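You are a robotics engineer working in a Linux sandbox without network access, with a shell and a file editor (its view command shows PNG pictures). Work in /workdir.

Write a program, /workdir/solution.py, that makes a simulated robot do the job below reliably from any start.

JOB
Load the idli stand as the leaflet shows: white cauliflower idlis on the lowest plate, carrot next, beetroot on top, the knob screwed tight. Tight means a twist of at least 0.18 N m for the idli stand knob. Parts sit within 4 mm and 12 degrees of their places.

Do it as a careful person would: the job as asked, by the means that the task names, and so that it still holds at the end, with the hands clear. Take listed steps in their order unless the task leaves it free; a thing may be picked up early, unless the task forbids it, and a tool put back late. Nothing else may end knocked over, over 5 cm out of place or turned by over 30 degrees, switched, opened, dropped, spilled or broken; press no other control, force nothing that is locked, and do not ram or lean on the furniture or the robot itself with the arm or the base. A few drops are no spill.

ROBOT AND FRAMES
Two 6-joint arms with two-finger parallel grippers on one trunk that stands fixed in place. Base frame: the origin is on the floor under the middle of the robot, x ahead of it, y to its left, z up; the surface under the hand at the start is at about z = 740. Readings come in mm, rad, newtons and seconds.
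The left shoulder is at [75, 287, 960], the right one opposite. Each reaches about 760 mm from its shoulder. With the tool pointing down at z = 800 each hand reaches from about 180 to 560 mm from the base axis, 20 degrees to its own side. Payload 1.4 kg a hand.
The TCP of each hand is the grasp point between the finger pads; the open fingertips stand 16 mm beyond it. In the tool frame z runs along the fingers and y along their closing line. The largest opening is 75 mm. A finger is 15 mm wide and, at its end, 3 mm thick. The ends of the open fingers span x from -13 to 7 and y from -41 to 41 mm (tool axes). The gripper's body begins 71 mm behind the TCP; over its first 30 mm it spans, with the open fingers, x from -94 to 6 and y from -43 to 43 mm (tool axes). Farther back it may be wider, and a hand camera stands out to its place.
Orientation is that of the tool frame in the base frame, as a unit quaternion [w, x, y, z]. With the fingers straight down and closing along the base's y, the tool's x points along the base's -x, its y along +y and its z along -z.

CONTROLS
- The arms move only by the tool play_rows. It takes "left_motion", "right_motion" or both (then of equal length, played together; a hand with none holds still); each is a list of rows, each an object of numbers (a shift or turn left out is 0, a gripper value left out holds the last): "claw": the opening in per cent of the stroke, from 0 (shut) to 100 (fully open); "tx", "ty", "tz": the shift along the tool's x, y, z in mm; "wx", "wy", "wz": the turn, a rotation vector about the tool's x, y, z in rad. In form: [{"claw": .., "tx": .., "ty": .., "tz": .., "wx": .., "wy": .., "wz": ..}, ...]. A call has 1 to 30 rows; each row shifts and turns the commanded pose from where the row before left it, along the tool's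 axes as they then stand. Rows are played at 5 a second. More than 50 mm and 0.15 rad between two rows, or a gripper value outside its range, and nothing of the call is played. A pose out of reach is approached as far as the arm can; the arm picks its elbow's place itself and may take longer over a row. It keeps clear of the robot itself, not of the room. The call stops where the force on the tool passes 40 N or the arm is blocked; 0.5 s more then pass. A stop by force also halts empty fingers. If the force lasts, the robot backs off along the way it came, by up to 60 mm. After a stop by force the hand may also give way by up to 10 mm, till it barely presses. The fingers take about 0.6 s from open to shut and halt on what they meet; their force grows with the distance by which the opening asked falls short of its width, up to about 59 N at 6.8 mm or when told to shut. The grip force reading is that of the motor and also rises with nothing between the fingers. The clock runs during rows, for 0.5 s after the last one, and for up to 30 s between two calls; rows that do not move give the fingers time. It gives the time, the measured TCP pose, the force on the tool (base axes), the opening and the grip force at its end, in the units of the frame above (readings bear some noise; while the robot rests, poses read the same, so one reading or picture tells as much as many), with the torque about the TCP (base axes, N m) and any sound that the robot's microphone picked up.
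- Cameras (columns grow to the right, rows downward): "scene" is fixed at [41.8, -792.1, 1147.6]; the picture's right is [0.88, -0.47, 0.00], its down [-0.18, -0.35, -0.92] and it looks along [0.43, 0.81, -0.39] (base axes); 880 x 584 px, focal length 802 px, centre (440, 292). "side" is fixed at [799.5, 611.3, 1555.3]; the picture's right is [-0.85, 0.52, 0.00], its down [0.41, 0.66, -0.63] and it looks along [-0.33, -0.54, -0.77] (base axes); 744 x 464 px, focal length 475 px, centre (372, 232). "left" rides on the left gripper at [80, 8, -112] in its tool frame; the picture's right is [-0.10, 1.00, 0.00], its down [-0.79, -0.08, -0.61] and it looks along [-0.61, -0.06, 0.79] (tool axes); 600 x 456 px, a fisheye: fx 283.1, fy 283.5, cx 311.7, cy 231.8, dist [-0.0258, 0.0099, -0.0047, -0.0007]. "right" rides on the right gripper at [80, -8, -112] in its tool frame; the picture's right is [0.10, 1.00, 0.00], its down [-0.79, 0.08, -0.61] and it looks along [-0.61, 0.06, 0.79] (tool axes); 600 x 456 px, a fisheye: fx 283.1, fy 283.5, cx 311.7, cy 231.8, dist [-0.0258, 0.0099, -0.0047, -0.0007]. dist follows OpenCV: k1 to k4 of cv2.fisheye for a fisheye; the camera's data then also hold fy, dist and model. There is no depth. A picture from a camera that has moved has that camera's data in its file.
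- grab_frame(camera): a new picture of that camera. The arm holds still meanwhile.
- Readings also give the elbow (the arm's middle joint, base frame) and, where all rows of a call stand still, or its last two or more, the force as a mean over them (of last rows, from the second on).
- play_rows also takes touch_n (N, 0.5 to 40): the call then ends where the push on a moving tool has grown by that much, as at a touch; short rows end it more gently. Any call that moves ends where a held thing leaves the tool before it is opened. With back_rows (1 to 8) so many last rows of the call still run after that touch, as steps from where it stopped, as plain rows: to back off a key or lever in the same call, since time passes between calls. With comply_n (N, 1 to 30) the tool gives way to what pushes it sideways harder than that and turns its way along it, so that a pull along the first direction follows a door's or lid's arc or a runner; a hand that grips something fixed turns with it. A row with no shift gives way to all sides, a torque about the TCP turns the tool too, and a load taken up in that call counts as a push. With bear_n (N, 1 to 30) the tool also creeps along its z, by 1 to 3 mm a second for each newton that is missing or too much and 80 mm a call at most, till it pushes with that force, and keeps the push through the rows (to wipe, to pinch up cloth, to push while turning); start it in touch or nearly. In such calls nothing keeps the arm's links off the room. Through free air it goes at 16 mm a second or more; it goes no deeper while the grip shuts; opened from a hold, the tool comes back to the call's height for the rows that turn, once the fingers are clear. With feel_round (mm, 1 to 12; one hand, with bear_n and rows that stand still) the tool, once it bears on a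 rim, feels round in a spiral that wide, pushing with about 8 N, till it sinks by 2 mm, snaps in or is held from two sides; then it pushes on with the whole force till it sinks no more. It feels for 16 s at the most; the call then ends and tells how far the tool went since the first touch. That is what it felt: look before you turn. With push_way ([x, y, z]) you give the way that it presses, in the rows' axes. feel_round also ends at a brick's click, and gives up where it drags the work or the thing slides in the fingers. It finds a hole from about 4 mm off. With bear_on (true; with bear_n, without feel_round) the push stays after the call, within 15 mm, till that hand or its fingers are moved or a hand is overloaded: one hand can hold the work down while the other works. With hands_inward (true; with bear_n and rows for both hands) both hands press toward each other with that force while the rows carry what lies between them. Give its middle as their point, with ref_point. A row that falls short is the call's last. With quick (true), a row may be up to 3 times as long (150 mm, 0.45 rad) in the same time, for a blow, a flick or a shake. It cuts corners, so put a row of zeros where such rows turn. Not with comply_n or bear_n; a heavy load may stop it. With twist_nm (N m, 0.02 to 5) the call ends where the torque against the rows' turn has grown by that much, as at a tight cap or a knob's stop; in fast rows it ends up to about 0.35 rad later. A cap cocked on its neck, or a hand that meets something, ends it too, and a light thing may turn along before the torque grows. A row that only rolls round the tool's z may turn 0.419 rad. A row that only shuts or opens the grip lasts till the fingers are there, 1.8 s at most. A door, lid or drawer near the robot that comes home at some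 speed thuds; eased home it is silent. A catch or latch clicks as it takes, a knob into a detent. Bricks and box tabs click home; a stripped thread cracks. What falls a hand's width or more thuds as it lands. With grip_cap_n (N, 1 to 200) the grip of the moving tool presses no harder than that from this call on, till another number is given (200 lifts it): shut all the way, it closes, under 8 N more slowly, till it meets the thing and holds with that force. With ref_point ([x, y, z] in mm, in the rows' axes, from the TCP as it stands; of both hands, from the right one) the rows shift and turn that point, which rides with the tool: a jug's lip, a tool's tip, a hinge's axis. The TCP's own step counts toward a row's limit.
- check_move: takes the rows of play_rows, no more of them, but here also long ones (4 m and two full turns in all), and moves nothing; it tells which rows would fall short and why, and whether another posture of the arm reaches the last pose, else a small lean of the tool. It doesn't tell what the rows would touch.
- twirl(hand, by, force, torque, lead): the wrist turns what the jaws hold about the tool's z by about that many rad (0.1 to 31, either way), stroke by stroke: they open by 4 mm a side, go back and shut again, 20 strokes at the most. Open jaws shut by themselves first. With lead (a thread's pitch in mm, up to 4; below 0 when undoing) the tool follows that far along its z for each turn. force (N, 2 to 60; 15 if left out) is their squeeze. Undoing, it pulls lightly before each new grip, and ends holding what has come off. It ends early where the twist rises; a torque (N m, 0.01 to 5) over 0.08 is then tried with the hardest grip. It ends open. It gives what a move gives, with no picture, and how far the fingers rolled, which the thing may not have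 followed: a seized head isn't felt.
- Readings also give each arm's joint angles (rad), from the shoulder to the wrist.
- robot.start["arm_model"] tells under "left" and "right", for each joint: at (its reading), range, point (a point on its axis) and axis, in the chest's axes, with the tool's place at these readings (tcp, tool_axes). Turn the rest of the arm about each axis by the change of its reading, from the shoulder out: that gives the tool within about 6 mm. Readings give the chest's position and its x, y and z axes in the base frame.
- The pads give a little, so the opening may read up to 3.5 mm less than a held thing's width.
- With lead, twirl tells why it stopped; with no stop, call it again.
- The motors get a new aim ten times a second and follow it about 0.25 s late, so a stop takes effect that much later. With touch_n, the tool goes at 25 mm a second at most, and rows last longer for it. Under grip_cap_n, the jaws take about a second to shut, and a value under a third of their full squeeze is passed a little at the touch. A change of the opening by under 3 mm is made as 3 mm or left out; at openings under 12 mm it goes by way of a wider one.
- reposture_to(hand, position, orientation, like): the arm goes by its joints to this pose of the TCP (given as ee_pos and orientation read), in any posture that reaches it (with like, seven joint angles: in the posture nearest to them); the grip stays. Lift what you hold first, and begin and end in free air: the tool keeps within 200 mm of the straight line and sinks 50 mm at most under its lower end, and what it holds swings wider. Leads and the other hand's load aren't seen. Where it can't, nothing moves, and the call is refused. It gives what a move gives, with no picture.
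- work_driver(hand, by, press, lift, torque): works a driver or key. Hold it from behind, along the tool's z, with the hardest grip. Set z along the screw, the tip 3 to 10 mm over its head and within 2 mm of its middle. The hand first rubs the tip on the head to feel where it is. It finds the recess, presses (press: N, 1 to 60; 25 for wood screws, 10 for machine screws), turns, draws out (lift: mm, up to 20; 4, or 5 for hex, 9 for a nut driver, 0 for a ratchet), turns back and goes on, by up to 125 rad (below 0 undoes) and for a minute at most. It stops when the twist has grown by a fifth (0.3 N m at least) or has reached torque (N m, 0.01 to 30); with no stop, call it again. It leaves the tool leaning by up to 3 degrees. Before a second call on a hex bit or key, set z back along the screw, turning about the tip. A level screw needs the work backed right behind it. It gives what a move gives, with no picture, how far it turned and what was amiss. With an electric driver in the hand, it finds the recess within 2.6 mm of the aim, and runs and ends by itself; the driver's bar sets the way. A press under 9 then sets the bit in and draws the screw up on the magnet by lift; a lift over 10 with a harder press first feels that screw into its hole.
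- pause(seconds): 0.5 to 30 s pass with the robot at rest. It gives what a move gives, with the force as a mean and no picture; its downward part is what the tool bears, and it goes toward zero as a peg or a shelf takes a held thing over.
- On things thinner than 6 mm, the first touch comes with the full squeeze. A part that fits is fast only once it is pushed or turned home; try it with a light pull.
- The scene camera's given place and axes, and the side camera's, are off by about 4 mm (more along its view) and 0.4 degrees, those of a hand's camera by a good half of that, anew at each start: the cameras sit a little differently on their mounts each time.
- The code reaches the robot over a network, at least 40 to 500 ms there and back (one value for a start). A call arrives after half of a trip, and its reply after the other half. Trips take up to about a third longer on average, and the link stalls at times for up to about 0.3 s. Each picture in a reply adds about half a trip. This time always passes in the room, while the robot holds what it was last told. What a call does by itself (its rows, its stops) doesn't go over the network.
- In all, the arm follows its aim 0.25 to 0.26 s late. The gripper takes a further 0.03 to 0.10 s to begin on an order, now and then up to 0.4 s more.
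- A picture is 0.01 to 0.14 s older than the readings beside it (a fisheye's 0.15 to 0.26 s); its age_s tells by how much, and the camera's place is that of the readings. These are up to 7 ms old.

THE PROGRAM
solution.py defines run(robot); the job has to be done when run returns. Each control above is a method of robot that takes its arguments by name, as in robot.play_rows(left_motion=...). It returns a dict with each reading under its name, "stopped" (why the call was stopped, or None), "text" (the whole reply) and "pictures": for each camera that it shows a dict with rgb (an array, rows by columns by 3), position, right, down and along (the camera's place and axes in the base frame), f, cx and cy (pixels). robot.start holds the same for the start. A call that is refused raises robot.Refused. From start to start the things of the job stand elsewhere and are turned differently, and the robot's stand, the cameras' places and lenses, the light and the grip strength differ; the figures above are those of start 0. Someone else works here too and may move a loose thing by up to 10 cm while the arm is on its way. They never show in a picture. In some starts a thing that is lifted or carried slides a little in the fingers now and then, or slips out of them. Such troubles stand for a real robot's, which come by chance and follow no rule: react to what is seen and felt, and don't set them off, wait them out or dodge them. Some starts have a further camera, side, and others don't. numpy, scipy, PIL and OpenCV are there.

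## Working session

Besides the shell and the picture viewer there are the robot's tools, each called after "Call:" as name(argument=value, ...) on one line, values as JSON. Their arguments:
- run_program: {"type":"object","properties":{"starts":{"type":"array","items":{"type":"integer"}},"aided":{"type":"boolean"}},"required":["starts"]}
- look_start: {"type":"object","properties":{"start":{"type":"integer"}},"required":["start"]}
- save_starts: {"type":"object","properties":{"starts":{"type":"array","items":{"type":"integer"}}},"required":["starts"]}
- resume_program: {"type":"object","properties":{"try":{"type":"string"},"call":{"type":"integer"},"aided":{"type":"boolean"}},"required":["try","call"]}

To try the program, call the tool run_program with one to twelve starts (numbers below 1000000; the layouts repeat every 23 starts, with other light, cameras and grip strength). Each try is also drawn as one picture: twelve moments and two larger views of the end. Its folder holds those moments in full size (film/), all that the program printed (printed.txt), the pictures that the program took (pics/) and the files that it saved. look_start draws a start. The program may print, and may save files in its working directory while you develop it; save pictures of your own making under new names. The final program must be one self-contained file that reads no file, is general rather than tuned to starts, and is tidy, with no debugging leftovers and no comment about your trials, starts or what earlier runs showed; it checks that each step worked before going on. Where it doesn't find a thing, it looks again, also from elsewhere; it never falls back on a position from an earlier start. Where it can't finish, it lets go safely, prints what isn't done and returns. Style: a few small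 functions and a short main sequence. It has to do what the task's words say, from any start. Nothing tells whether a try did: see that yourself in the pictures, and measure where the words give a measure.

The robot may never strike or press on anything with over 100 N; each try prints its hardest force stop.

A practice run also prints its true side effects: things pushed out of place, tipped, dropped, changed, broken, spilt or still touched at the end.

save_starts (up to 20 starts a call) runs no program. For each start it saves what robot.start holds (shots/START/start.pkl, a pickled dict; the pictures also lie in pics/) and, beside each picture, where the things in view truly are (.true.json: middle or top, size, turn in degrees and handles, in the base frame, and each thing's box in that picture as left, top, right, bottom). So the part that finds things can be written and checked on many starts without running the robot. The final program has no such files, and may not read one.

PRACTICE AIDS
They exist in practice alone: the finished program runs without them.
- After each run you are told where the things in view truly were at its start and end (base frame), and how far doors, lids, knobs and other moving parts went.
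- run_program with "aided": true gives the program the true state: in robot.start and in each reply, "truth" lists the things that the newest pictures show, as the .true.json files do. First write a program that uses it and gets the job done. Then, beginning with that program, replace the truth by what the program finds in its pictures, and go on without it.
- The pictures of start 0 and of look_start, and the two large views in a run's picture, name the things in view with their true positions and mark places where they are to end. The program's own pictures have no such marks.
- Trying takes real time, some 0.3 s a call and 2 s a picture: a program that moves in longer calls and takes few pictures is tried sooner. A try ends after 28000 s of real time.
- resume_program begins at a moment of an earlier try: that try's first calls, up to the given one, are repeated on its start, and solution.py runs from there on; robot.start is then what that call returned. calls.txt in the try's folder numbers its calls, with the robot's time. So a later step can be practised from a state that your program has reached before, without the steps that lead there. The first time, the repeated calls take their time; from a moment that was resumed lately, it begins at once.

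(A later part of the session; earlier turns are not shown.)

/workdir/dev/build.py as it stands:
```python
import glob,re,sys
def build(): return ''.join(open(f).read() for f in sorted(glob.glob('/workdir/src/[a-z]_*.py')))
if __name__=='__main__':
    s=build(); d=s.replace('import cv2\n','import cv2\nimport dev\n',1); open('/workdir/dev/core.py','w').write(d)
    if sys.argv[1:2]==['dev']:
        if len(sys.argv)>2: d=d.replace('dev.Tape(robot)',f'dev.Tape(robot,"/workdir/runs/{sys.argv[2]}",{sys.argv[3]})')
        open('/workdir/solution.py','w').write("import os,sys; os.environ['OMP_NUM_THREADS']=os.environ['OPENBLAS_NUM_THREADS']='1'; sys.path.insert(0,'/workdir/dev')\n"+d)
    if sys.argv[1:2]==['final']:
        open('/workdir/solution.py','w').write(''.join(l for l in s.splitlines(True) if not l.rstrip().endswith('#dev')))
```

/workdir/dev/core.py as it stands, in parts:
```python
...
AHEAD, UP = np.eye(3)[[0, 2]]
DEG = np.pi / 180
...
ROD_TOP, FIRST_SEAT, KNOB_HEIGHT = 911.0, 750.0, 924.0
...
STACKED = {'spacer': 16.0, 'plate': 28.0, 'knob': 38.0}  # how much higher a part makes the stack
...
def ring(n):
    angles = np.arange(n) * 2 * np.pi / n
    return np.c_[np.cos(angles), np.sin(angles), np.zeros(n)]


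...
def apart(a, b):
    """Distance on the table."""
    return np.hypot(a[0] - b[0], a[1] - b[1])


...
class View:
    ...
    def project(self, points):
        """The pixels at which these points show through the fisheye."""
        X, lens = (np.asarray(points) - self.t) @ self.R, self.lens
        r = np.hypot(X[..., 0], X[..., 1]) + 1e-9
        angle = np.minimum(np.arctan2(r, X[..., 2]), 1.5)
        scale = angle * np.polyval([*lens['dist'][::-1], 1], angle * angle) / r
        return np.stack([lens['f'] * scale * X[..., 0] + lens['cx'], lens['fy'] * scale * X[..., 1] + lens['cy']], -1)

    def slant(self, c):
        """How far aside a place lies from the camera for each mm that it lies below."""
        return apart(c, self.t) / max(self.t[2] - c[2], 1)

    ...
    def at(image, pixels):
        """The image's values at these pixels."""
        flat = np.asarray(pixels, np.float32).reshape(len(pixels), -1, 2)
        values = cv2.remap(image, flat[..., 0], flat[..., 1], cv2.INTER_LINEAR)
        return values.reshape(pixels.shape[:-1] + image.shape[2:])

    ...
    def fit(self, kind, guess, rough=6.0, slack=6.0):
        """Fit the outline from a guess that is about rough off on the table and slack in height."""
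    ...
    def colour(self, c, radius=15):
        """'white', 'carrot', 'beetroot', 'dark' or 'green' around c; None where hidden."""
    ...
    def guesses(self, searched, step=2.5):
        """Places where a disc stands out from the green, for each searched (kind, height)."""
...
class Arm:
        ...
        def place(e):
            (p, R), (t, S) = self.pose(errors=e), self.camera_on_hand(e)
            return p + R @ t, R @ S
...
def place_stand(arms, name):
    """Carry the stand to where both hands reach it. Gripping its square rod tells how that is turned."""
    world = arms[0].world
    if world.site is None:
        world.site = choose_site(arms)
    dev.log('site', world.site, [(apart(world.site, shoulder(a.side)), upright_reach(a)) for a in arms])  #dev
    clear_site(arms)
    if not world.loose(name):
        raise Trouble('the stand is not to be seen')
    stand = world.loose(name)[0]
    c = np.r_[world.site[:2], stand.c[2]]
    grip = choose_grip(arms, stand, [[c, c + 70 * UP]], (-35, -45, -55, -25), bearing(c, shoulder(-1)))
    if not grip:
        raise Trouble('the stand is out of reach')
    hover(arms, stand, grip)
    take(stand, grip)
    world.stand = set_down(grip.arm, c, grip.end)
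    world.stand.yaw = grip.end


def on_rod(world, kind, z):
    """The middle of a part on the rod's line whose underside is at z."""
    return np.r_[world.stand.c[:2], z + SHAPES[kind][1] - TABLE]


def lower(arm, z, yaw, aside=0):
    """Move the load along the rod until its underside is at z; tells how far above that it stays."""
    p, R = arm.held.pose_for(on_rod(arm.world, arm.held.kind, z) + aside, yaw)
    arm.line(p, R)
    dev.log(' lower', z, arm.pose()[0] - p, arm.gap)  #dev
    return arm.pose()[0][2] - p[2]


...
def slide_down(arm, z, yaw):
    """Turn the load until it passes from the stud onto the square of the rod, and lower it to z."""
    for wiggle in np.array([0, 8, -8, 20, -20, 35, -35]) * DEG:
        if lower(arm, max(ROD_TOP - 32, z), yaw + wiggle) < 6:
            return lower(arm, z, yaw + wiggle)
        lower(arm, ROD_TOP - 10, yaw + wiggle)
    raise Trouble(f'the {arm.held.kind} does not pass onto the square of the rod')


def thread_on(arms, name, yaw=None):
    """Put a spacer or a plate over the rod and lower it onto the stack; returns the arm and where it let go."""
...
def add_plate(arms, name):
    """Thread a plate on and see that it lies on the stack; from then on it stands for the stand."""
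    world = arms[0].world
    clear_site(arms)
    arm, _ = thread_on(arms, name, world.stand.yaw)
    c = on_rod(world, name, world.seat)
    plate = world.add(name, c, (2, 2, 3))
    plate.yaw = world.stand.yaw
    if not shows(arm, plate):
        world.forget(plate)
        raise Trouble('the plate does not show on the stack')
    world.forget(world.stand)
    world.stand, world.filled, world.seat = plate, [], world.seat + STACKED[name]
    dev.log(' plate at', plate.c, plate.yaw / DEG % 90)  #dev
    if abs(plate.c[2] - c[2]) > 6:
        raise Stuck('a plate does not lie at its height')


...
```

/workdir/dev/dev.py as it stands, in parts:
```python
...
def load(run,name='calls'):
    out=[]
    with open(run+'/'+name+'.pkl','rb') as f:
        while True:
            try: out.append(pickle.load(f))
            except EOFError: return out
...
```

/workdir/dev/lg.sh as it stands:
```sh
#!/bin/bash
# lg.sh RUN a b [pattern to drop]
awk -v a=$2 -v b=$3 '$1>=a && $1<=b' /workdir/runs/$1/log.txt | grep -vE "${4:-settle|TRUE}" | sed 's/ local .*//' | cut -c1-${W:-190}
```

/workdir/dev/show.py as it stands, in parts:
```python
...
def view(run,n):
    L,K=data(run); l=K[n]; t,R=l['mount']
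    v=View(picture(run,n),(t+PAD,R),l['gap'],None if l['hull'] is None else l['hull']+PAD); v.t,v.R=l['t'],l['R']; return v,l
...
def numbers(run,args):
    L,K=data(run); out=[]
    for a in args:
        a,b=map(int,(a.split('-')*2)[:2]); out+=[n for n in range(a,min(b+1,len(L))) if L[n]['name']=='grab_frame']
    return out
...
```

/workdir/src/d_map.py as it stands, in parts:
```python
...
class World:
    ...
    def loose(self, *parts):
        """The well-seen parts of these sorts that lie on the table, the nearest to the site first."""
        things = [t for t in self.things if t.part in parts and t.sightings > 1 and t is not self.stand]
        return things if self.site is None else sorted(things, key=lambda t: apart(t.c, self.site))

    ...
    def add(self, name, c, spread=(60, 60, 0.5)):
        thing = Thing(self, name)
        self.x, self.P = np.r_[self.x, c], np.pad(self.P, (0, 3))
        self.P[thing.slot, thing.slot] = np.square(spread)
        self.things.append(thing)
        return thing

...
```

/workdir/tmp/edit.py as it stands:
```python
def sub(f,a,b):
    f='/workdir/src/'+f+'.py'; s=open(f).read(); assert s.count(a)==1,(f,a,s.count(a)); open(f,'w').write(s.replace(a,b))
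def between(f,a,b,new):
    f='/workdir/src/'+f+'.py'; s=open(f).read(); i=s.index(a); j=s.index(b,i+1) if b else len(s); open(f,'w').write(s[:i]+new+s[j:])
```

```bash
cd /workdir && W=230 dev/lg.sh 020_start806 63 200 "settle|TRUE" | head -110; cat dev/show.py
```

```text
  63   look 22 right [483.6  52.1 931.2] pkpfssp 21
  63 site [316. -24. 740.] [[412.93 420] [376.45 375]]
  63  grip foot [483.5  52.7 742.7] [left [ 90. -35.  50.   0.] 0] 4.13
  63   travel right [ 280. -420.  980.] margin 25 height 965 ends [13.77 101.29]
  66   travel left [483.5  52.7 935.2] margin 25 height 0 ends [107.71 16.73]
  68   look 23 left [484.2  52.7 937.7] ikiiifisiiiss 21
  72  gripped foot 7.80 [ 0.8 -0.5  0.4]
  74   look 24 left [485.8  52.8 929.7] iisskii 20
  74   travel left [315.1 -23.8 920.4] margin 25 height 0 ends [48.55 63.36]
  76   look 25 left [313.9 -25.2 918.3] isiiiiii 20
  78  set down foot [ 2.4 -2.8  3.5] [-0.7 -0.7 -0.1]
  82   look 26 left [317.3 -25.3 914.5] iiiiisifi 21
  82 DONE 12 left; t 163.50
  82  grip spacer [298.1 131.2 755.4] [left [230.  25. 230.   0.] 0] 5.04
  83   travel left [298.1 131.2 806.9] margin 25 height 965 ends [8.44 39.92]
  86    pruned foot [320.1 -25.9 742.4] 2 False
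  86   look 27 left [298.8 131.7 808. ] skssF 21
  88  gripped spacer 20.80 [ 0.  -0.6 -1. ]
  90    held [0.6 0.3 0.3] 0.75
  90   look 28 left [298.  132.9 805. ] fkss 20
  90   travel left [408.4   1.2 943.5] margin 25 height 965 ends [53.78 20.33]
  92    held [0.2 0.5 0.1] 0.64
  92   look 29 left [411.   -9.3 944.5] pkfsiisiiiiiiiipi 20
  93  lower 918.00 [-1.3  0.1 -4.3] 20.80
  94    held [-0.7 -0.5 -0.3] 0.63
  94   look 30 left [409.9   4.2 923.9] pkpfiisisiiiiiiiii 20
  99  lower 898.00 [-0.   0.4 -4.2] 20.40
 100  lower 879.00 [1.  0.  0.6] 20.40
 101  lower 778.50 [ 1.2 -0.1  1.7] 20.40
 105   look 31 left [408.    1.1 938.2] iisiifsipiiiiiip 20
 105  spacer off [ -1.1   0.3 -48. ]
 105 DONE 11 left; t 207.90
 105 TROUBLE plate the stand has been moved
 105 site [316. -24. 740.] [[412.93 420] [376.45 375]]
 105  grip foot [408.2   1.2 742.6] [left [ 70. -35.  70.   0.] 0] 3.10
 106   travel left [408.2   1.2 935.1] margin 25 height 965 ends [20.10 16.81]
 108   look 32 left [406.9   4.5 929.5] iiiifiisiiii 20
 110  gripped foot 9.90 [-0.3 -0.2  0.5]
 110 TROUBLE foot the fingers did not close squarely on the foot
 114   look 33 left [407.7   2.3 934.4] iiisfiiiiiii 20
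 114 site [316. -24. 740.] [[412.93 420] [376.45 375]]
 114  grip foot [408.1   1.  742.6] [left [110. -35. 110.   0.] 0] 3.97
 115   travel left [408.1   1.  935.1] margin 25 height 0 ends [15.57 16.70]
 117   look 34 left [409.1   1.7 934.6] fiisiiiiisis 20
 119  gripped foot 10.30 [-0.4 -0.3  0.5]
 119 TROUBLE foot the fingers did not close squarely on the foot
 123   look 35 left [407.9   0.7 933.8] ssiifiisiii 20
 123 site [316. -24. 740.] [[412.93 420] [376.45 375]]
 123  grip foot [408.4   1.  742.7] [left [120. -35. 120.   0.] 0] 10.08
 124   travel left [408.4   1.  935.2] margin 25 height 0 ends [15.68 16.90]
 126   look 36 left [407.6   1.  933.7] sifisiiiiiiisi 20
 128  gripped foot 7.80 [-0.8 -0.2 -0.7]
 130   look 37 left [410.2   0.3 930.1] iiiiissisii 19
 130   travel left [315.7 -24.  919.3] margin 25 height 0 ends [41.87 52.33]
 132   look 38 left [316.8 -25.3 919.6] isiiiiisipkiisi 19
 134  set down foot [ 0.9 -3.1  2.2] [-0.5 -0.3 -0.1]
 138   look 39 left [315.7 -25.7 912.7] sipfsisiiikiiii 20
 138 DONE 11 left; t 264.90
 138  grip spacer [625.4  61.5 754.7] [left [160. -40. 160.   0.] 0] 7.08
 139   travel left [625.4  61.5 806.2] margin 25 height 900 ends [8.59 38.53]
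 141   look 40 left [623.5  57.8 811.2] ss 20
 147  gripped spacer 21.40 [ 0.7  0.1 -1.2]
 149    held [-2.2 -5.   1.7] 0.77
 149   look 41 left [623.8  64.  797. ] s 19
 149   travel left [ 351.1 -110.8  805.3] margin 8 height 900 ends [49.94 16.57]
 151    held [ 0.  -4.9  0. ] 0.83
 151   look 42 left [ 354.8 -111.8  804. ] fs 19
 153  set down spacer [-0.   0.7  0.3] [-0.1  0.2  0.2]
 157   look 43 left [ 350.  -106.9  796.7] fss 20
 157 TUCKED spacer [ 353.2 -111.6  755. ] 91.03 -67.20 plates 3
 157  grip plate [369.1 257.  754.3] [left [220.  25. 240.   0.] 0] 4.58
 158   travel left [369.1 257.  819.8] margin 8 height 900 ends [10.93 40.82]
 160   look 44 left [371.5 260.  820.4] pksf 20
 162  gripped plate 21.00 [-0.1  0.2  0.1]
 164    held [-1.   0.1  0.9] [-0.2  0.3  0.1]
 164   look 45 left [369.1 257.4 816.8] kfps 19
 164   travel left [317.7 -28.3 958.9] margin 25 height 1000 ends [52.22 36.61]
 166    held [-0.1  0.  -0. ] [-0.   0.  -0.1]
 166   look 46 left [318.8 -29.5 957.6] iiiiiiiiiii 19
 167  lower 918.00 [ 1.8 -1.1  0.8] 21.00
 168    held [ 0.  0. -0.] [-0. -0. -0.]
 168   look 47 left [319.4 -29.6 945. ] iiisiiiiiiii 19
 172  lower 898.00 [ 1.3 -0.6  1.4] 21.00
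 173  lower 879.00 [ 0.3 -0.   5.9] 21.00
 174  lower 766.00 [ -4.5 -45.6 103. ] 21.00
 178   look 48 left [316.7 -74.  932.2] iiiisiiiiiii 20
 178   travel left [350.  40. 970.] margin 25 height 965 ends [11.97 64.76]
 180   look 49 left [350.7  39.3 964.6] kisipiiiiiipsii 20
 180   travel left [350. 120. 965.] margin 25 height 0 ends [60.55 138.65]
 182   look 50 left [350.9 120.8 964.2] kisii 20
 182   travel left [470. 110. 965.] margin 25 height 0 ends [139.26 152.60]
 184   look 51 left [470.8 110.  963.3] iiipiiiiisiiii 20
 184 TROUBLE plate the plate does not show on the stack
 184  missing {'plate': 1, 'spacer': 1, 'foot': 1}
 184   travel left [470. 110. 965.] margin 25 height 0 ends [153.66 152.60]
 186   look 52 left [470.8 109.6 964.8] iipsiiiiiiiiii 19
 186  missing {'plate': 1, 'spacer': 1, 'foot': 1}
 186   travel left [522.4 107.3 960. ] margin 25 height 0 ends [153.42 183.13]
 188   look 53 left [515.4  96.3 962.3] isiiii 19
 188  missing {'plate': 1, 'spacer': 1, 'foot': 1}
 188   travel left [350. 120. 965.] margin 25 height 0 ends [185.34 138.65]
 190   look 54 left [349.9 121.8 965.2] iksii 19
 190  missing {'plate': 1, 'spacer': 1, 'foot': 1}
 190   travel left [350.  40. 970.] margin 25 height 0 ends [140.01 64.76]
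 192   look 55 left [350.8  40.5 968.4] ikisiipipiiiisii 19
 192  missing {'plate': 1, 'spacer': 1, 'foot': 1}
 192   travel left [400. 250. 950.] margin 25 height 0 ends [64.09 186.12]
 194   look 56 left [398.8 249.7 947.3] pks 19
 194  missing {'plate': 1, 'spacer': 1, 'foot': 1}
 194   travel left [550. 250. 940.] margin 25 height 0 ends [185.25 160.05]
"""show.py RUN n1 n2 a-b ...: the pictures of these calls with the map drawn in."""
import os; os.environ['OMP_NUM_THREADS']=os.environ['OPENBLAS_NUM_THREADS']='1'
import sys; sys.path.insert(0,'/workdir/dev')
import dev; from core import *; from sheet import sheet
_c={}
def data(run):
    if run not in _c: _c.clear(); _c[run]=dev.load(run),{l['n']:l for l in dev.load(run,'looks')}
    return _c[run]
def picture(run,n):
    L,K=data(run); e=L[n]; p=dict(e['r']['pictures'][e['kw']['camera']]); p['rgb']=cv2.imdecode(p['rgb'],1); return p
def view(run,n):
    L,K=data(run); l=K[n]; t,R=l['mount']
    v=View(picture(run,n),(t+PAD,R),l['gap'],None if l['hull'] is None else l['hull']+PAD); v.t,v.R=l['t'],l['R']; return v,l
def drawn(run,n):
    L,K=data(run)
    if n not in K: return picture(run,n)['rgb']
    v,l=view(run,n); m=v.lens['rgb'].copy()
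    for name,kind,c,seen,k in l['things']:
        if apart(c,v.t)<3*(v.t[2]-740) and kind in SHAPES:
            P=v.project(v.outline(kind,c))
            for p in P[::2]: cv2.circle(m,tuple(np.int32(p*16)),10,(255,0,0) if seen else (0,0,255),-1,cv2.LINE_AA,4)
    return m
def numbers(run,args):
    L,K=data(run); out=[]
    for a in args:
        a,b=map(int,(a.split('-')*2)[:2]); out+=[n for n in range(a,min(b+1,len(L))) if L[n]['name']=='grab_frame']
    return out
if __name__=='__main__':
    ims=[];lab=[];args=sys.argv[1:]
    while args:
        run='/workdir/runs/'+args.pop(0); ns=[]
        while args and '_' not in args[0]: ns.append(args.pop(0))
        for n in numbers(run,ns): ims.append(drawn(run,n)); lab.append(run.split('start')[1]+':'+str(n))
    cols=1 if len(ims)==1 else 2 if len(ims)<=4 else 3 if len(ims)<=9 else 4
    sheet(ims,'/workdir/tmp/a.png',cols,lab,(600,456) if cols<4 else (450,342))
```

```bash
cd /workdir && python3 dev/show.py 020_start806 163-192 && python3 - <<'EOF'
import sys; sys.path.insert(0,'/workdir/dev')
import dev,numpy as np
L=dev.load('/workdir/runs/020_start806')
for n in range(160,180):
    e=L[n]; r=e['r']
    if e['name']=='grab_frame': 
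        T=r.get('truth'); T=T['things'] if isinstance(T,dict) else T
        print(n,'pic',[(t['name'][-6:],np.array(t['centre']),t['yaw'],t['tilt']) for t in T if 'foot' in t['name'] or ('plate' in t['name'] and t['centre'][2]>760)]); continue
    print(n,e['name'],len(e['kw'].get('left_motion',[])),r['t'],r['left_ee_pos'],r['left_wrist_force'],r['left_wrist_torque'],r['left_finger_gap'],r['stopped'])
EOF
```

```text
160 play_rows 7 308.8 [368.5, 267.8, 767.0] [-1.0, 0.5, 1.5] [0.01, 0.06, 0.01] 40.3 None
161 play_rows 1 310.1 [368.1, 267.3, 766.5] [-0.4, 1.5, 2.4] [-0.03, -0.08, -0.03] 21.0 None
162 play_rows 7 312.4 [368.9, 268.9, 819.4] [0.7, 0.5, -3.7] [0.06, 0.0, -0.02] 21.0 None
163 pic [('d foot', array([322., -22., 825.]), -81.0, 0), (' plate', array([371., 264., 805.]), -84.0, 0)]
164 play_rows 23 319.1 [316.7, -33.4, 977.5] [1.1, -0.9, 0.6] [0.04, 0.0, 0.0] 21.0 None
165 pic [('d foot', array([322., -22., 825.]), -81.0, 0), (' plate', array([324., -23., 947.]), -59.0, 0)]
166 play_rows 5 322.2 [316.7, -34.1, 964.9] [-0.1, 0.8, 0.2] [-0.04, 0.01, -0.02] 21.0 None
167 pic [('d foot', array([322., -22., 825.]), -81.0, 0), (' plate', array([325., -23., 934.]), -59.0, 0)]
168 play_rows 2 324.6 [313.9, -31.6, 962.8] [-0.4, 1.3, -0.6] [-0.02, -0.06, -0.01] 21.0 None
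169 play_rows 2 326.0 [316.2, -33.4, 963.7] [-1.6, 0.9, -1.7] [-0.04, -0.03, -0.02] 21.0 None
170 play_rows 2 327.3 [315.7, -33.4, 964.1] [-0.2, -0.3, -0.9] [-0.01, -0.05, -0.04] 21.0 None
171 play_rows 5 329.2 [315.7, -33.7, 944.8] [0.0, 0.7, 0.7] [0.03, 0.08, 0.03] 21.0 None
172 play_rows 5 331.1 [314.5, -34.0, 930.5] [1.1, 1.4, 4.7] [0.17, -0.02, -0.04] 21.0 None
173 play_rows 9 333.8 [308.0, -73.4, 915.7] [-1.9, 8.0, 27.5] [0.61, 0.5, -0.28] 21.0 None
174 play_rows 4 335.4 [309.8, -74.1, 927.2] [-0.4, 3.1, 5.4] [0.24, 0.11, -0.06] 21.0 None
175 play_rows 1 336.8 [310.6, -74.3, 920.2] [0.0, 0.6, 1.1] [-0.08, 0.04, -0.02] 39.9 None
176 play_rows 4 338.4 [311.9, -72.6, 952.3] [0.4, 0.0, -1.6] [-0.02, -0.07, 0.02] 39.9 None
177 pic [('d foot', array([325., -69., 825.]), -69.0, 0), (' plate', array([324., -69., 780.]), -70.0, 0)]
178 play_rows 14 343.4 [348.5, 28.8, 984.1] [-3.2, 3.4, -3.1] [-0.07, -0.03, 0.05] 39.9 None
179 pic [('d foot', array([325., -69., 825.]), -69.0, 0), (' plate', array([324., -69., 780.]), -70.0, 0)]
```

View /workdir/tmp/a.png

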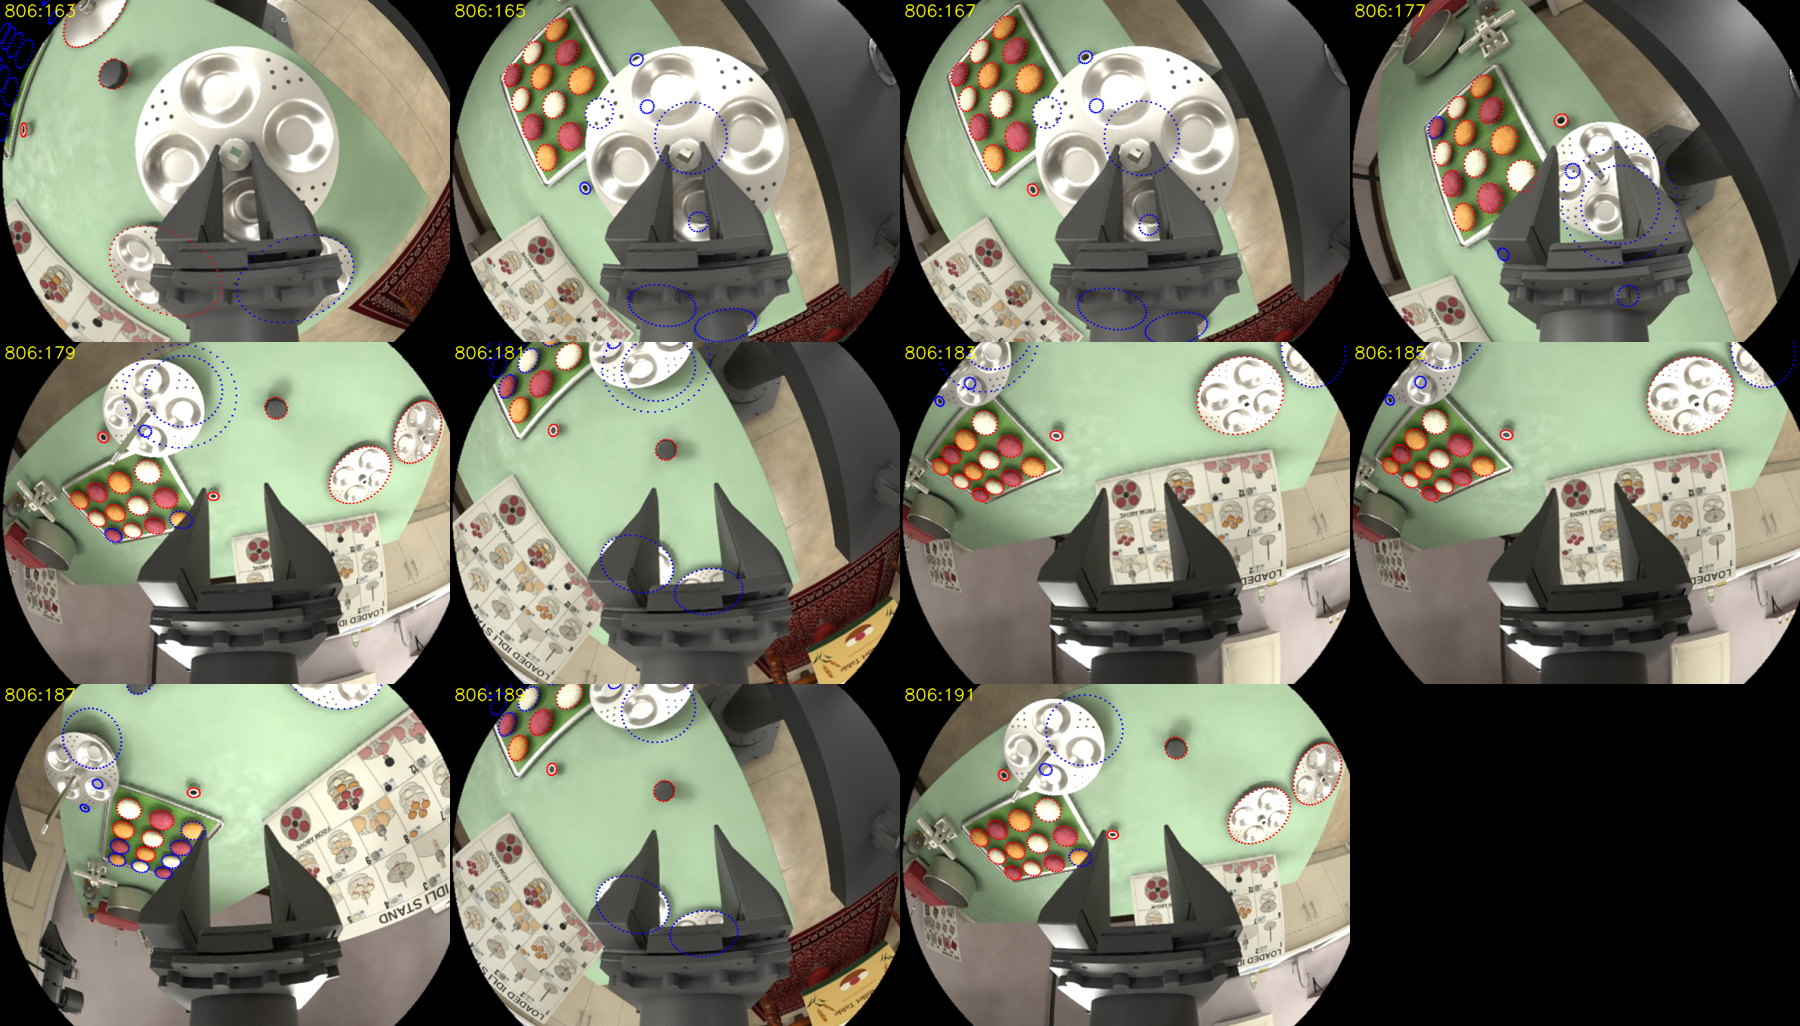

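```bash
cd /workdir && python3 - <<'EOF'
import sys; sys.path.insert(0,'/workdir/dev')
import dev,numpy as np
L=dev.load('/workdir/runs/020_start806')
for n in range(60,168):
    e=L[n]; r=e['r']
    if e['name']=='grab_frame': 
        T=r.get('truth'); T=T['things'] if isinstance(T,dict) else T
        print(n,'pic',[(np.array(t['centre']),t['yaw'],t['yaw']%90,t['tilt']) for t in T if 'foot' in t['name']])
EOF
grep -h "lower" runs/01[5-8]_*/log.txt runs/020*/log.txt | awk '$3=="879.00"' | sed 's/\[//; s/\]//' | awk '{print int($6+100.5)-100}' | sort -n | uniq -c | tr '\n' ';'
```

```text
62 pic [(array([488.,  58., 825.]), -93.0, 87.0, 0)]
67 pic [(array([488.,  58., 825.]), -93.0, 87.0, 0)]
73 pic [(array([490.,  57., 892.]), -90.0, 0.0, 0)]
75 pic [(array([318., -22., 882.]), -131.0, 49.0, 1)]
81 pic [(array([325., -20., 825.]), -130.0, 50.0, 0)]
85 pic [(array([413.,   8., 825.]), -131.0, 49.0, 0)]
89 pic [(array([413.,   8., 825.]), -131.0, 49.0, 0)]
91 pic [(array([413.,   8., 825.]), -131.0, 49.0, 0)]
93 pic [(array([413.,   8., 825.]), -131.0, 49.0, 0)]
104 pic [(array([413.,   7., 825.]), -131.0, 49.0, 0)]
107 pic [(array([413.,   7., 825.]), -131.0, 49.0, 0)]
113 pic [(array([413.,   7., 825.]), -131.0, 49.0, 0)]
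116 pic [(array([413.,   7., 825.]), -131.0, 49.0, 0)]
122 pic [(array([413.,   8., 825.]), -131.0, 49.0, 0)]
125 pic [(array([413.,   8., 825.]), -131.0, 49.0, 0)]
129 pic [(array([415.,   7., 889.]), -150.0, 30.0, 0)]
131 pic [(array([322., -19., 880.]), -81.0, 9.0, 1)]
137 pic [(array([322., -22., 825.]), -81.0, 9.0, 0)]
140 pic [(array([322., -22., 825.]), -81.0, 9.0, 0)]
148 pic [(array([322., -22., 825.]), -81.0, 9.0, 0)]
150 pic [(array([322., -22., 825.]), -81.0, 9.0, 0)]
156 pic [(array([322., -22., 825.]), -81.0, 9.0, 0)]
159 pic [(array([322., -22., 825.]), -81.0, 9.0, 0)]
163 pic [(array([322., -22., 825.]), -81.0, 9.0, 0)]
165 pic [(array([322., -22., 825.]), -81.0, 9.0, 0)]
167 pic [(array([322., -22., 825.]), -81.0, 9.0, 0)]
      5 -3;     16 -2;     47 -1;     52 0;     32 1;     15 2;      8 3;      1 4;      1 6;     11 17;     15 18;      1 19;
```

```bash
cd /workdir && cat > tmp/e3.py <<'EOF'
import sys; sys.path.insert(0,'/workdir/tmp')
from edit import *
sub('h_job',"""    stand = world.loose(name)[0]
    c =""","""    stand = world.loose(name)[0]
    stand.yaw = None
    c =""")
sub('h_job',"""    for wiggle in np.array([0, 8, -8, 20, -20, 35, -35]) * DEG:
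        if lower(arm, max(ROD_TOP - 32, z), yaw + wiggle) < 6:""","""    past = max(ROD_TOP - 16 - STACKED[arm.held.kind], z)
    for wiggle in np.array([0, 8, -8, 20, -20, 35, -35]) * DEG:
        if lower(arm, past, yaw + wiggle) < 6:""")
sub('h_job',"""    arm, _ = thread_on(arms, name, world.stand.yaw)
    c = on_rod(world, name, world.seat)
    plate = world.add(name, c, (2, 2, 3))""","""    arm, place = thread_on(arms, name, world.stand.yaw)
    c = np.r_[place[:2], on_rod(world, name, world.seat)[2]]
    plate = world.add(name, c, (4, 4, 3))""")
EOF
python3 tmp/e3.py; python3 dev/build.py; grep -nE "TROUBLE|FOUND| grip spacer|gripped spacer|set down" runs/020_start80[12]/log.txt | cut -c1-170; python3 dev/show.py 020_start803 457-490
```

```text
runs/020_start801/log.txt:36:  37  grip spacer [281.2 -11.5 754.9] [left [150.   0. 150.   0.] 0] 3.93
runs/020_start801/log.txt:42:  45  gripped spacer 20.50 [ 0.7 -1.4 -1.4]
runs/020_start801/log.txt:48:  51  set down spacer [-1.2  1.5  1.5] [0.1 0.4 0.2]
runs/020_start801/log.txt:50:  55  grip spacer [322.5 -78.6 754.4] [left [220.   0. 220.   0.] 0] 3.97
runs/020_start801/log.txt:54:  60  gripped spacer 20.50 [-0.4  1.1 -0.7]
runs/020_start801/log.txt:60:  66  set down spacer [-2.  -0.5  0.7] [-0.1  0.5 -0. ]
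runs/020_start801/log.txt:69:  78 TROUBLE foot the fingers did not close squarely on the foot
runs/020_start801/log.txt:81:  93  set down foot [ 0.7 -0.3 -0.2] [-0.1  0.  -0. ]
runs/020_start801/log.txt:84:  97  grip spacer [422.8 133.4 755.1] [left [240.  25. 240.   0.] 0] 5.26
runs/020_start801/log.txt:89: 104  gripped spacer 20.20 [ 0.7 -0.8  0.7]
runs/020_start801/log.txt:105: 117  grip spacer [285.3 402.7 755.7] [left [120. -20. 100.   0.] 0] 5.54
runs/020_start801/log.txt:109: 122  gripped spacer 20.80 [-1.3 -0.3 -1.1]
runs/020_start801/log.txt:115: 128  set down spacer [-0.6  0.2  1.2] [-0.1 -0.  -0.1]
runs/020_start801/log.txt:287: 280 FOUND [[spacer [555.3 -61.8 755. ] 252.22] [spacer [ 609.7 -129.6  755.1] 327.04]]
runs/020_start801/log.txt:289: 280  grip spacer [555.3 -61.8 755. ] [right [320.  20. 320.   0.] 0] 8.13
runs/020_start801/log.txt:295: 288  gripped spacer 20.20 [ 0.2  0.9 -0.5]
runs/020_start801/log.txt:390: 391  grip spacer [ 609.7 -129.5  755. ] [right [200. -25. 230.   0.] 0] 9.26
runs/020_start801/log.txt:396: 398  gripped spacer 21.50 [-1.9 -0.1 -0.2]
runs/020_start801/log.txt:498: 507 TROUBLE spacer there is no spacer to be seen
runs/020_start801/log.txt:506: 511  grip spacer [360.2 -62.5 754.9] [right [120.  25. 140.   0.] 0] 14.26
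runs/020_start801/log.txt:513: 519  gripped spacer 21.80 [0.1 0.4 0.5]
runs/020_start802/log.txt:54:  49  grip spacer [374.7 -29.2 754.8] [left [210.   0. 210.   0.] 0] 3.94
runs/020_start802/log.txt:59:  56  gripped spacer 20.60 [-0.1 -1.3  1.3]
runs/020_start802/log.txt:65:  62  set down spacer [-2.7  0.2 -0.2] [ 0.   0.5 -0. ]
runs/020_start802/log.txt:78:  81  set down knob [ 0.7 -0.2 -0.5] [-0.1  0.1 -0.1]
runs/020_start802/log.txt:80:  85  grip spacer [497.9 -18.5 755.2] [left [120. -30. 120.   0.] 0] 4.96
runs/020_start802/log.txt:89:  96  gripped spacer 20.60 [-2.6  1.  -1.8]
runs/020_start802/log.txt:95: 102  set down spacer [-0.7  0.5  0.9] [ 0.3 -0.1 -0.1]
runs/020_start802/log.txt:107: 119  set down foot [ 0.1 -0.5 -0.4] [-0.1  0.4 -0.2]
runs/020_start802/log.txt:110: 123  grip spacer [ 449.5 -161.   754.9] [right [270.  25. 330.   0.] 0] 5.39
runs/020_start802/log.txt:117: 131  gripped spacer 20.20 [ 3.1  0.7 -1.3]
runs/020_start802/log.txt:135: 146  grip spacer [398.3 325.  755.4] [left [130. -20. 130.   0.] 0] 6.54
runs/020_start802/log.txt:140: 153  gripped spacer 21.10 [-0.6 -0.   0.5]
runs/020_start802/log.txt:146: 159  set down spacer [-0.2 -0.6  0.2] [ 0.  -0.1 -0.2]
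runs/020_start802/log.txt:229: 254  grip spacer [375.8 246.2 755.3] [left [60. 25. 30.  0.] 0] 8.07
runs/020_start802/log.txt:235: 262  gripped spacer 20.20 [-0.3  0.1 -0.4]
runs/020_start802/log.txt:300: 328 TROUBLE carrot the idli slipped out of the fingers
runs/020_start802/log.txt:526: 500 FOUND [[spacer [344.8 295.7 755.5] 337.35]]
runs/020_start802/log.txt:528: 500  grip spacer [344.8 295.7 755.5] [left [70. 25. 30.  0.] 0] 7.63
runs/020_start802/log.txt:534: 507  gripped spacer 20.80 [ 0.9 -0.2  1. ]
runs/020_start802/log.txt:564: 533  set down plate [-1.4 -0.3 -0. ] [-0.1  0.1  0.1]
runs/020_start802/log.txt:625: 602 TROUBLE beetroot the idli slipped out of the fingers
runs/020_start802/log.txt:720: 669 TROUBLE beetroot the idli does not show where it was
runs/020_start802/log.txt:849: 774 TROUBLE spacer there is no spacer to be seen
runs/020_start802/log.txt:874: 790  grip spacer [ 410.9 -114.5  755. ] [right [110.  25. 120.   0.] 0] 10.30
runs/020_start802/log.txt:880: 797  gripped spacer 21.10 [ 1.1  0.2 -1.3]
```

View /workdir/tmp/a.png

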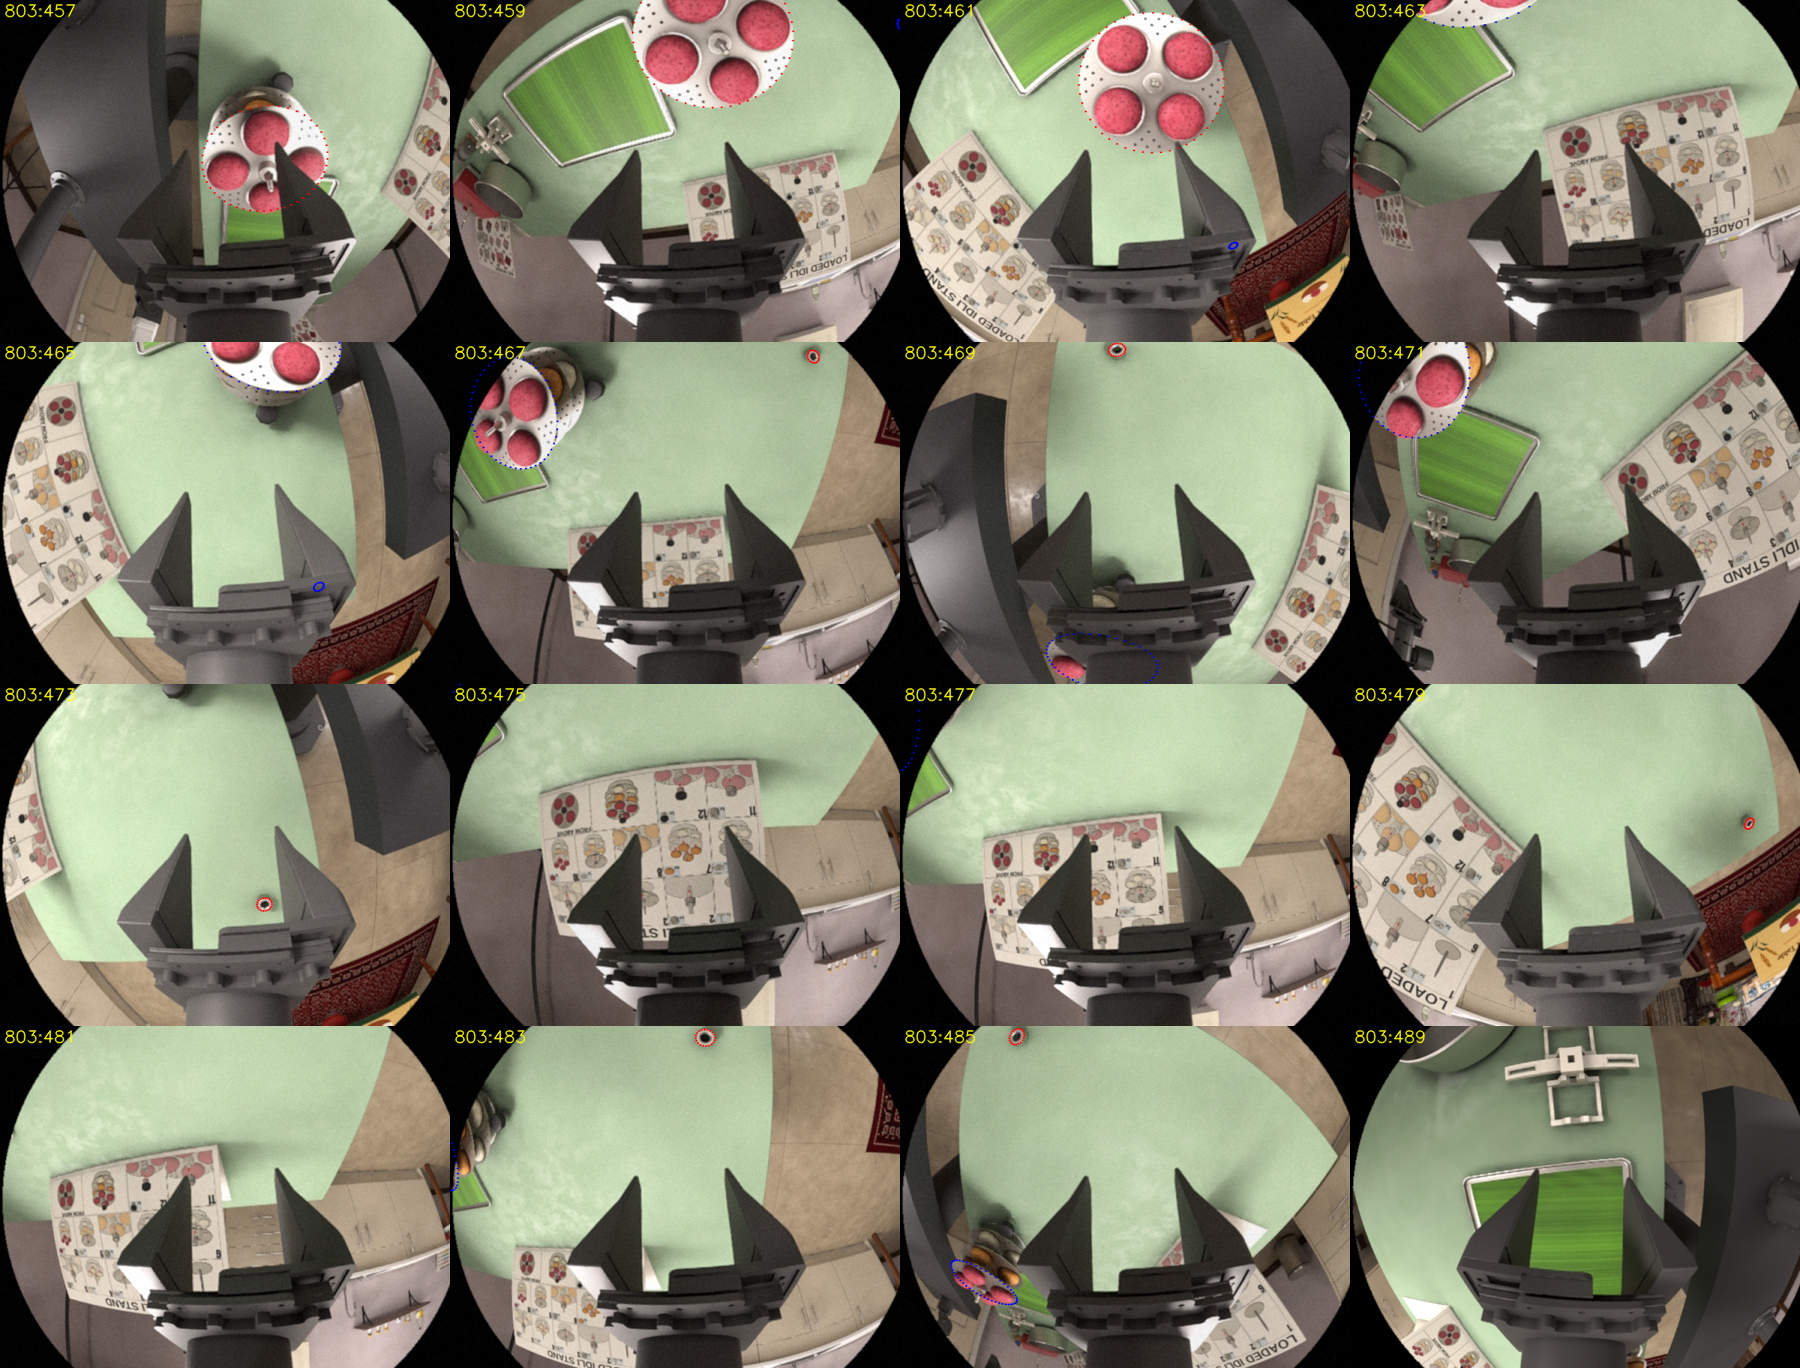

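```bash
cd /workdir && cat > tmp/t1.py <<'EOF'
import sys; sys.path.insert(0,'/workdir/dev')
from show import *
for run,a,b,c,kind in (('803',457,512,[332.6,175.9,765],'knob'),('807',227,288,[305.3,19,765],'knob'),('801',219,280,[360.6,-61.9,755],'spacer'),('802',443,500,[409.6,-114.1,755],'spacer')):
    run='/workdir/runs/020_start'+run; c=np.array(c); print(run)
    for n in numbers(run,[f'{a}-{b}']):
        v,l=view(run,n); px=v.project(c[None])
        if v.slant(c)>2.2 or v.at(v.free,px)[0]<.5: continue
        out=[]
        for masked in (0,1):
            if masked:
                S=l['stand']; m=v.free.copy()
                for z in np.arange(S[2],770,-44): cv2.fillPoly(m,[np.int32(v.project(np.r_[S[:2],z]+83*ring(32)))],0)
                cv2.fillPoly(m,[np.int32(v.project(np.r_[S[:2],742]+63*ring(32)))],0)
                v.free=m
            G=[g for k,g in v.guesses([(kind,c[2])]) if apart(g,c)<20]
            s=v.fit(kind,G[0] if G else c,5,6)
            out.append((len(G),s and (round(s.quality,2),round(s.seen,2),s.c-c,v.colour(s.c+3*UP,8))))
        print(n,'slant %.2f'%v.slant(c),*out)
EOF
python3 tmp/t1.py
```

```text
/workdir/runs/020_start803
457 slant 0.32 (1, (np.float64(0.55), np.float64(1.0), array([-3.1,  0.8, -0.4]), 'dark')) (1, (np.float64(0.69), np.float64(0.72), array([-3.1,  0.8, -0.4]), 'dark'))
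459 slant 0.44 (0, None) (0, None)
461 slant 0.30 (0, None) (0, None)
465 slant 0.20 (0, (np.float64(0.48), np.float64(1.0), array([-4.4, -1. ,  0.6]), 'dark')) (1, (np.float64(0.64), np.float64(0.7), array([-4.4, -0.9,  0.4]), 'dark'))
467 slant 0.46 (1, None) (1, None)
473 slant 0.68 (1, None) (1, None)
483 slant 1.20 (0, (np.float64(0.25), np.float64(1.0), array([-2.6, -0.5,  0.1]), 'dark')) (1, (np.float64(0.45), np.float64(0.55), array([-2.7, -0.5,  0.1]), None))
485 slant 1.43 (0, (np.float64(0.28), np.float64(1.0), array([-3.3,  0.2,  0.1]), 'dark')) (0, (np.float64(0.58), np.float64(0.48), array([-3.3,  0.2,  0.1]), None))
509 slant 0.83 (0, None) (0, None)
511 slant 1.40 (0, (np.float64(0.4), np.float64(1.0), array([11.1,  3.6,  0.4]), 'carrot')) (0, None)
/workdir/runs/020_start807
227 slant 0.28 (1, (np.float64(0.75), np.float64(1.0), array([-0. , -0.6,  1.6]), 'dark')) (1, (np.float64(1.0), np.float64(0.57), array([ 0.1, -0.6,  1.5]), 'dark'))
229 slant 0.83 (1, (np.float64(0.7), np.float64(1.0), array([-0.8, -2. ,  1.2]), 'dark')) (1, (np.float64(1.0), np.float64(0.5), array([-0.6, -0.9,  0.1]), None))
231 slant 0.33 (1, (np.float64(0.6), np.float64(1.0), array([-0.3,  0. ,  0.4]), 'dark')) (1, (np.float64(0.85), np.float64(0.65), array([-0.4, -0.1,  0.6]), 'dark'))
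237 slant 1.05 (0, (np.float64(0.55), np.float64(1.0), array([-0.3,  0.1, -0. ]), 'white')) (1, (np.float64(0.95), np.float64(0.48), array([-0.2,  0.6, -0.4]), None))
239 slant 0.92 (1, (np.float64(0.6), np.float64(1.0), array([-0.6,  1.1, -1.5]), 'white')) (1, (np.float64(1.0), np.float64(0.48), array([-0. , -0.1, -0.2]), None))
253 slant 2.15 (0, (np.float64(0.28), np.float64(1.0), array([ 3. , -8.9, -0.1]), 'white')) (0, None)
265 slant 0.93 (1, (np.float64(0.32), np.float64(1.0), array([ 3.5, 12.2,  0.1]), 'dark')) (1, (np.float64(0.42), np.float64(0.78), array([ 3.4, 11.7, -0.1]), 'dark'))
267 slant 2.01 (0, (np.float64(0.3), np.float64(1.0), array([-0.5,  1.2, -0. ]), 'dark')) (0, (np.float64(0.71), np.float64(0.42), array([-0.5,  1.1, -0. ]), None))
275 slant 0.70 (1, (np.float64(0.57), np.float64(0.88), array([-0.8,  0.7,  1. ]), 'dark')) (1, (np.float64(0.67), np.float64(0.52), array([-0.6,  0.1, -0.2]), 'dark'))
279 slant 0.19 (1, (np.float64(0.55), np.float64(1.0), array([-0.5,  0.5,  0.9]), 'dark')) (1, (np.float64(0.65), np.float64(0.78), array([-0.4,  0.5,  1.1]), 'dark'))
285 slant 0.22 (1, (np.float64(0.55), np.float64(1.0), array([-0. ,  0.6,  1.3]), 'dark')) (1, (np.float64(0.7), np.float64(0.75), array([-0. ,  0.6,  1.1]), 'dark'))
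287 slant 0.83 (0, (np.float64(0.48), np.float64(1.0), array([-1.2, -0.7, -1.4]), 'dark')) (0, (np.float64(0.39), np.float64(0.78), array([-0.7, -0.6,  0.1]), 'dark'))
/workdir/runs/020_start801
219 slant 0.34 (1, (np.float64(0.5), np.float64(1.0), array([ 0.1, -0.7, -0.4]), 'white')) (1, (np.float64(1.0), np.float64(0.4), array([ 0.1, -0.7, -0.2]), None))
221 slant 0.12 (1, (np.float64(0.6), np.float64(1.0), array([-0.2, -1.1, -0.4]), 'dark')) (1, (np.float64(1.0), np.float64(0.6), array([-0.2, -1.1, -0.4]), 'dark'))
227 slant 0.59 (1, (np.float64(0.65), np.float64(1.0), array([ 0.8, -2.6,  2.1]), 'dark')) (1, (np.float64(0.65), np.float64(1.0), array([ 0.8, -2.6,  2.1]), 'dark'))
229 slant 0.48 (1, (np.float64(0.78), np.float64(1.0), array([ 0. , -2.1,  0.4]), 'dark')) (1, (np.float64(0.78), np.float64(1.0), array([ 0.1, -2.1,  0.4]), 'dark'))
231 slant 0.80 (1, (np.float64(0.78), np.float64(1.0), array([-0.2, -2.2,  1.3]), 'dark')) (1, (np.float64(0.78), np.float64(1.0), array([-0.2, -2.2,  1.3]), 'dark'))
247 slant 1.59 (1, (np.float64(0.68), np.float64(1.0), array([-0.3, -4.4,  0.7]), 'white')) (1, (np.float64(0.93), np.float64(0.72), array([-0.3, -4.5,  0.7]), 'white'))
257 slant 1.18 (0, None) (0, None)
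271 slant 0.43 (1, (np.float64(0.38), np.float64(1.0), array([-0.2, -1. ,  0. ]), 'white')) (0, None)
275 slant 0.75 (2, None) (0, None)
277 slant 0.53 (1, (np.float64(0.25), np.float64(1.0), array([ 0.8, -0.7,  0.1]), 'white')) (0, None)
279 slant 0.95 (1, (np.float64(0.25), np.float64(1.0), array([ 0.1, -0.3,  0.1]), 'white')) (0, None)
/workdir/runs/020_start802
443 slant 0.53 (2, None) (0, None)
445 slant 0.29 (2, None) (0, None)
447 slant 0.61 (1, (np.float64(0.62), np.float64(1.0), array([ 0.2, -0.7,  1.3]), 'dark')) (1, (np.float64(1.0), np.float64(0.6), array([ 0.2, -0.6,  1.2]), 'dark'))
451 slant 0.34 (1, (np.float64(0.64), np.float64(0.7), array([ 1.2, -0.2,  1. ]), 'dark')) (2, (np.float64(1.0), np.float64(0.42), array([ 1.2, -0.5,  1.5]), 'dark'))
453 slant 0.31 (1, (np.float64(0.6), np.float64(1.0), array([ 1.3, -0.1,  0. ]), 'dark')) (1, (np.float64(0.86), np.float64(0.7), array([ 1.3, -0.1,  0. ]), 'dark'))
455 slant 0.73 (1, (np.float64(0.7), np.float64(1.0), array([ 0.4, -1. ,  1.4]), 'dark')) (1, (np.float64(0.9), np.float64(0.78), array([ 0.3, -1. ,  1.4]), 'dark'))
463 slant 0.87 (1, (np.float64(0.75), np.float64(1.0), array([ 0.7, -1.4,  0.5]), 'dark')) (1, (np.float64(0.94), np.float64(0.8), array([ 0.7, -1.5,  0.6]), 'dark'))
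465 slant 0.93 (1, (np.float64(1.0), np.float64(0.52), array([ 0.9, -0.7,  0.8]), None)) (1, (np.float64(1.0), np.float64(0.52), array([ 0.9, -0.7,  0.8]), None))
471 slant 1.43 (1, (np.float64(0.68), np.float64(1.0), array([ 0.5, -3.5,  0.8]), 'white')) (1, (np.float64(1.0), np.float64(0.65), array([ 0.5, -3.4,  0.7]), 'dark'))
477 slant 1.37 (0, None) (0, None)
491 slant 0.59 (0, None) (0, None)
495 slant 0.93 (0, None) (0, None)
497 slant 0.75 (0, None) (0, None)
499 slant 1.12 (0, None) (0, None)
```

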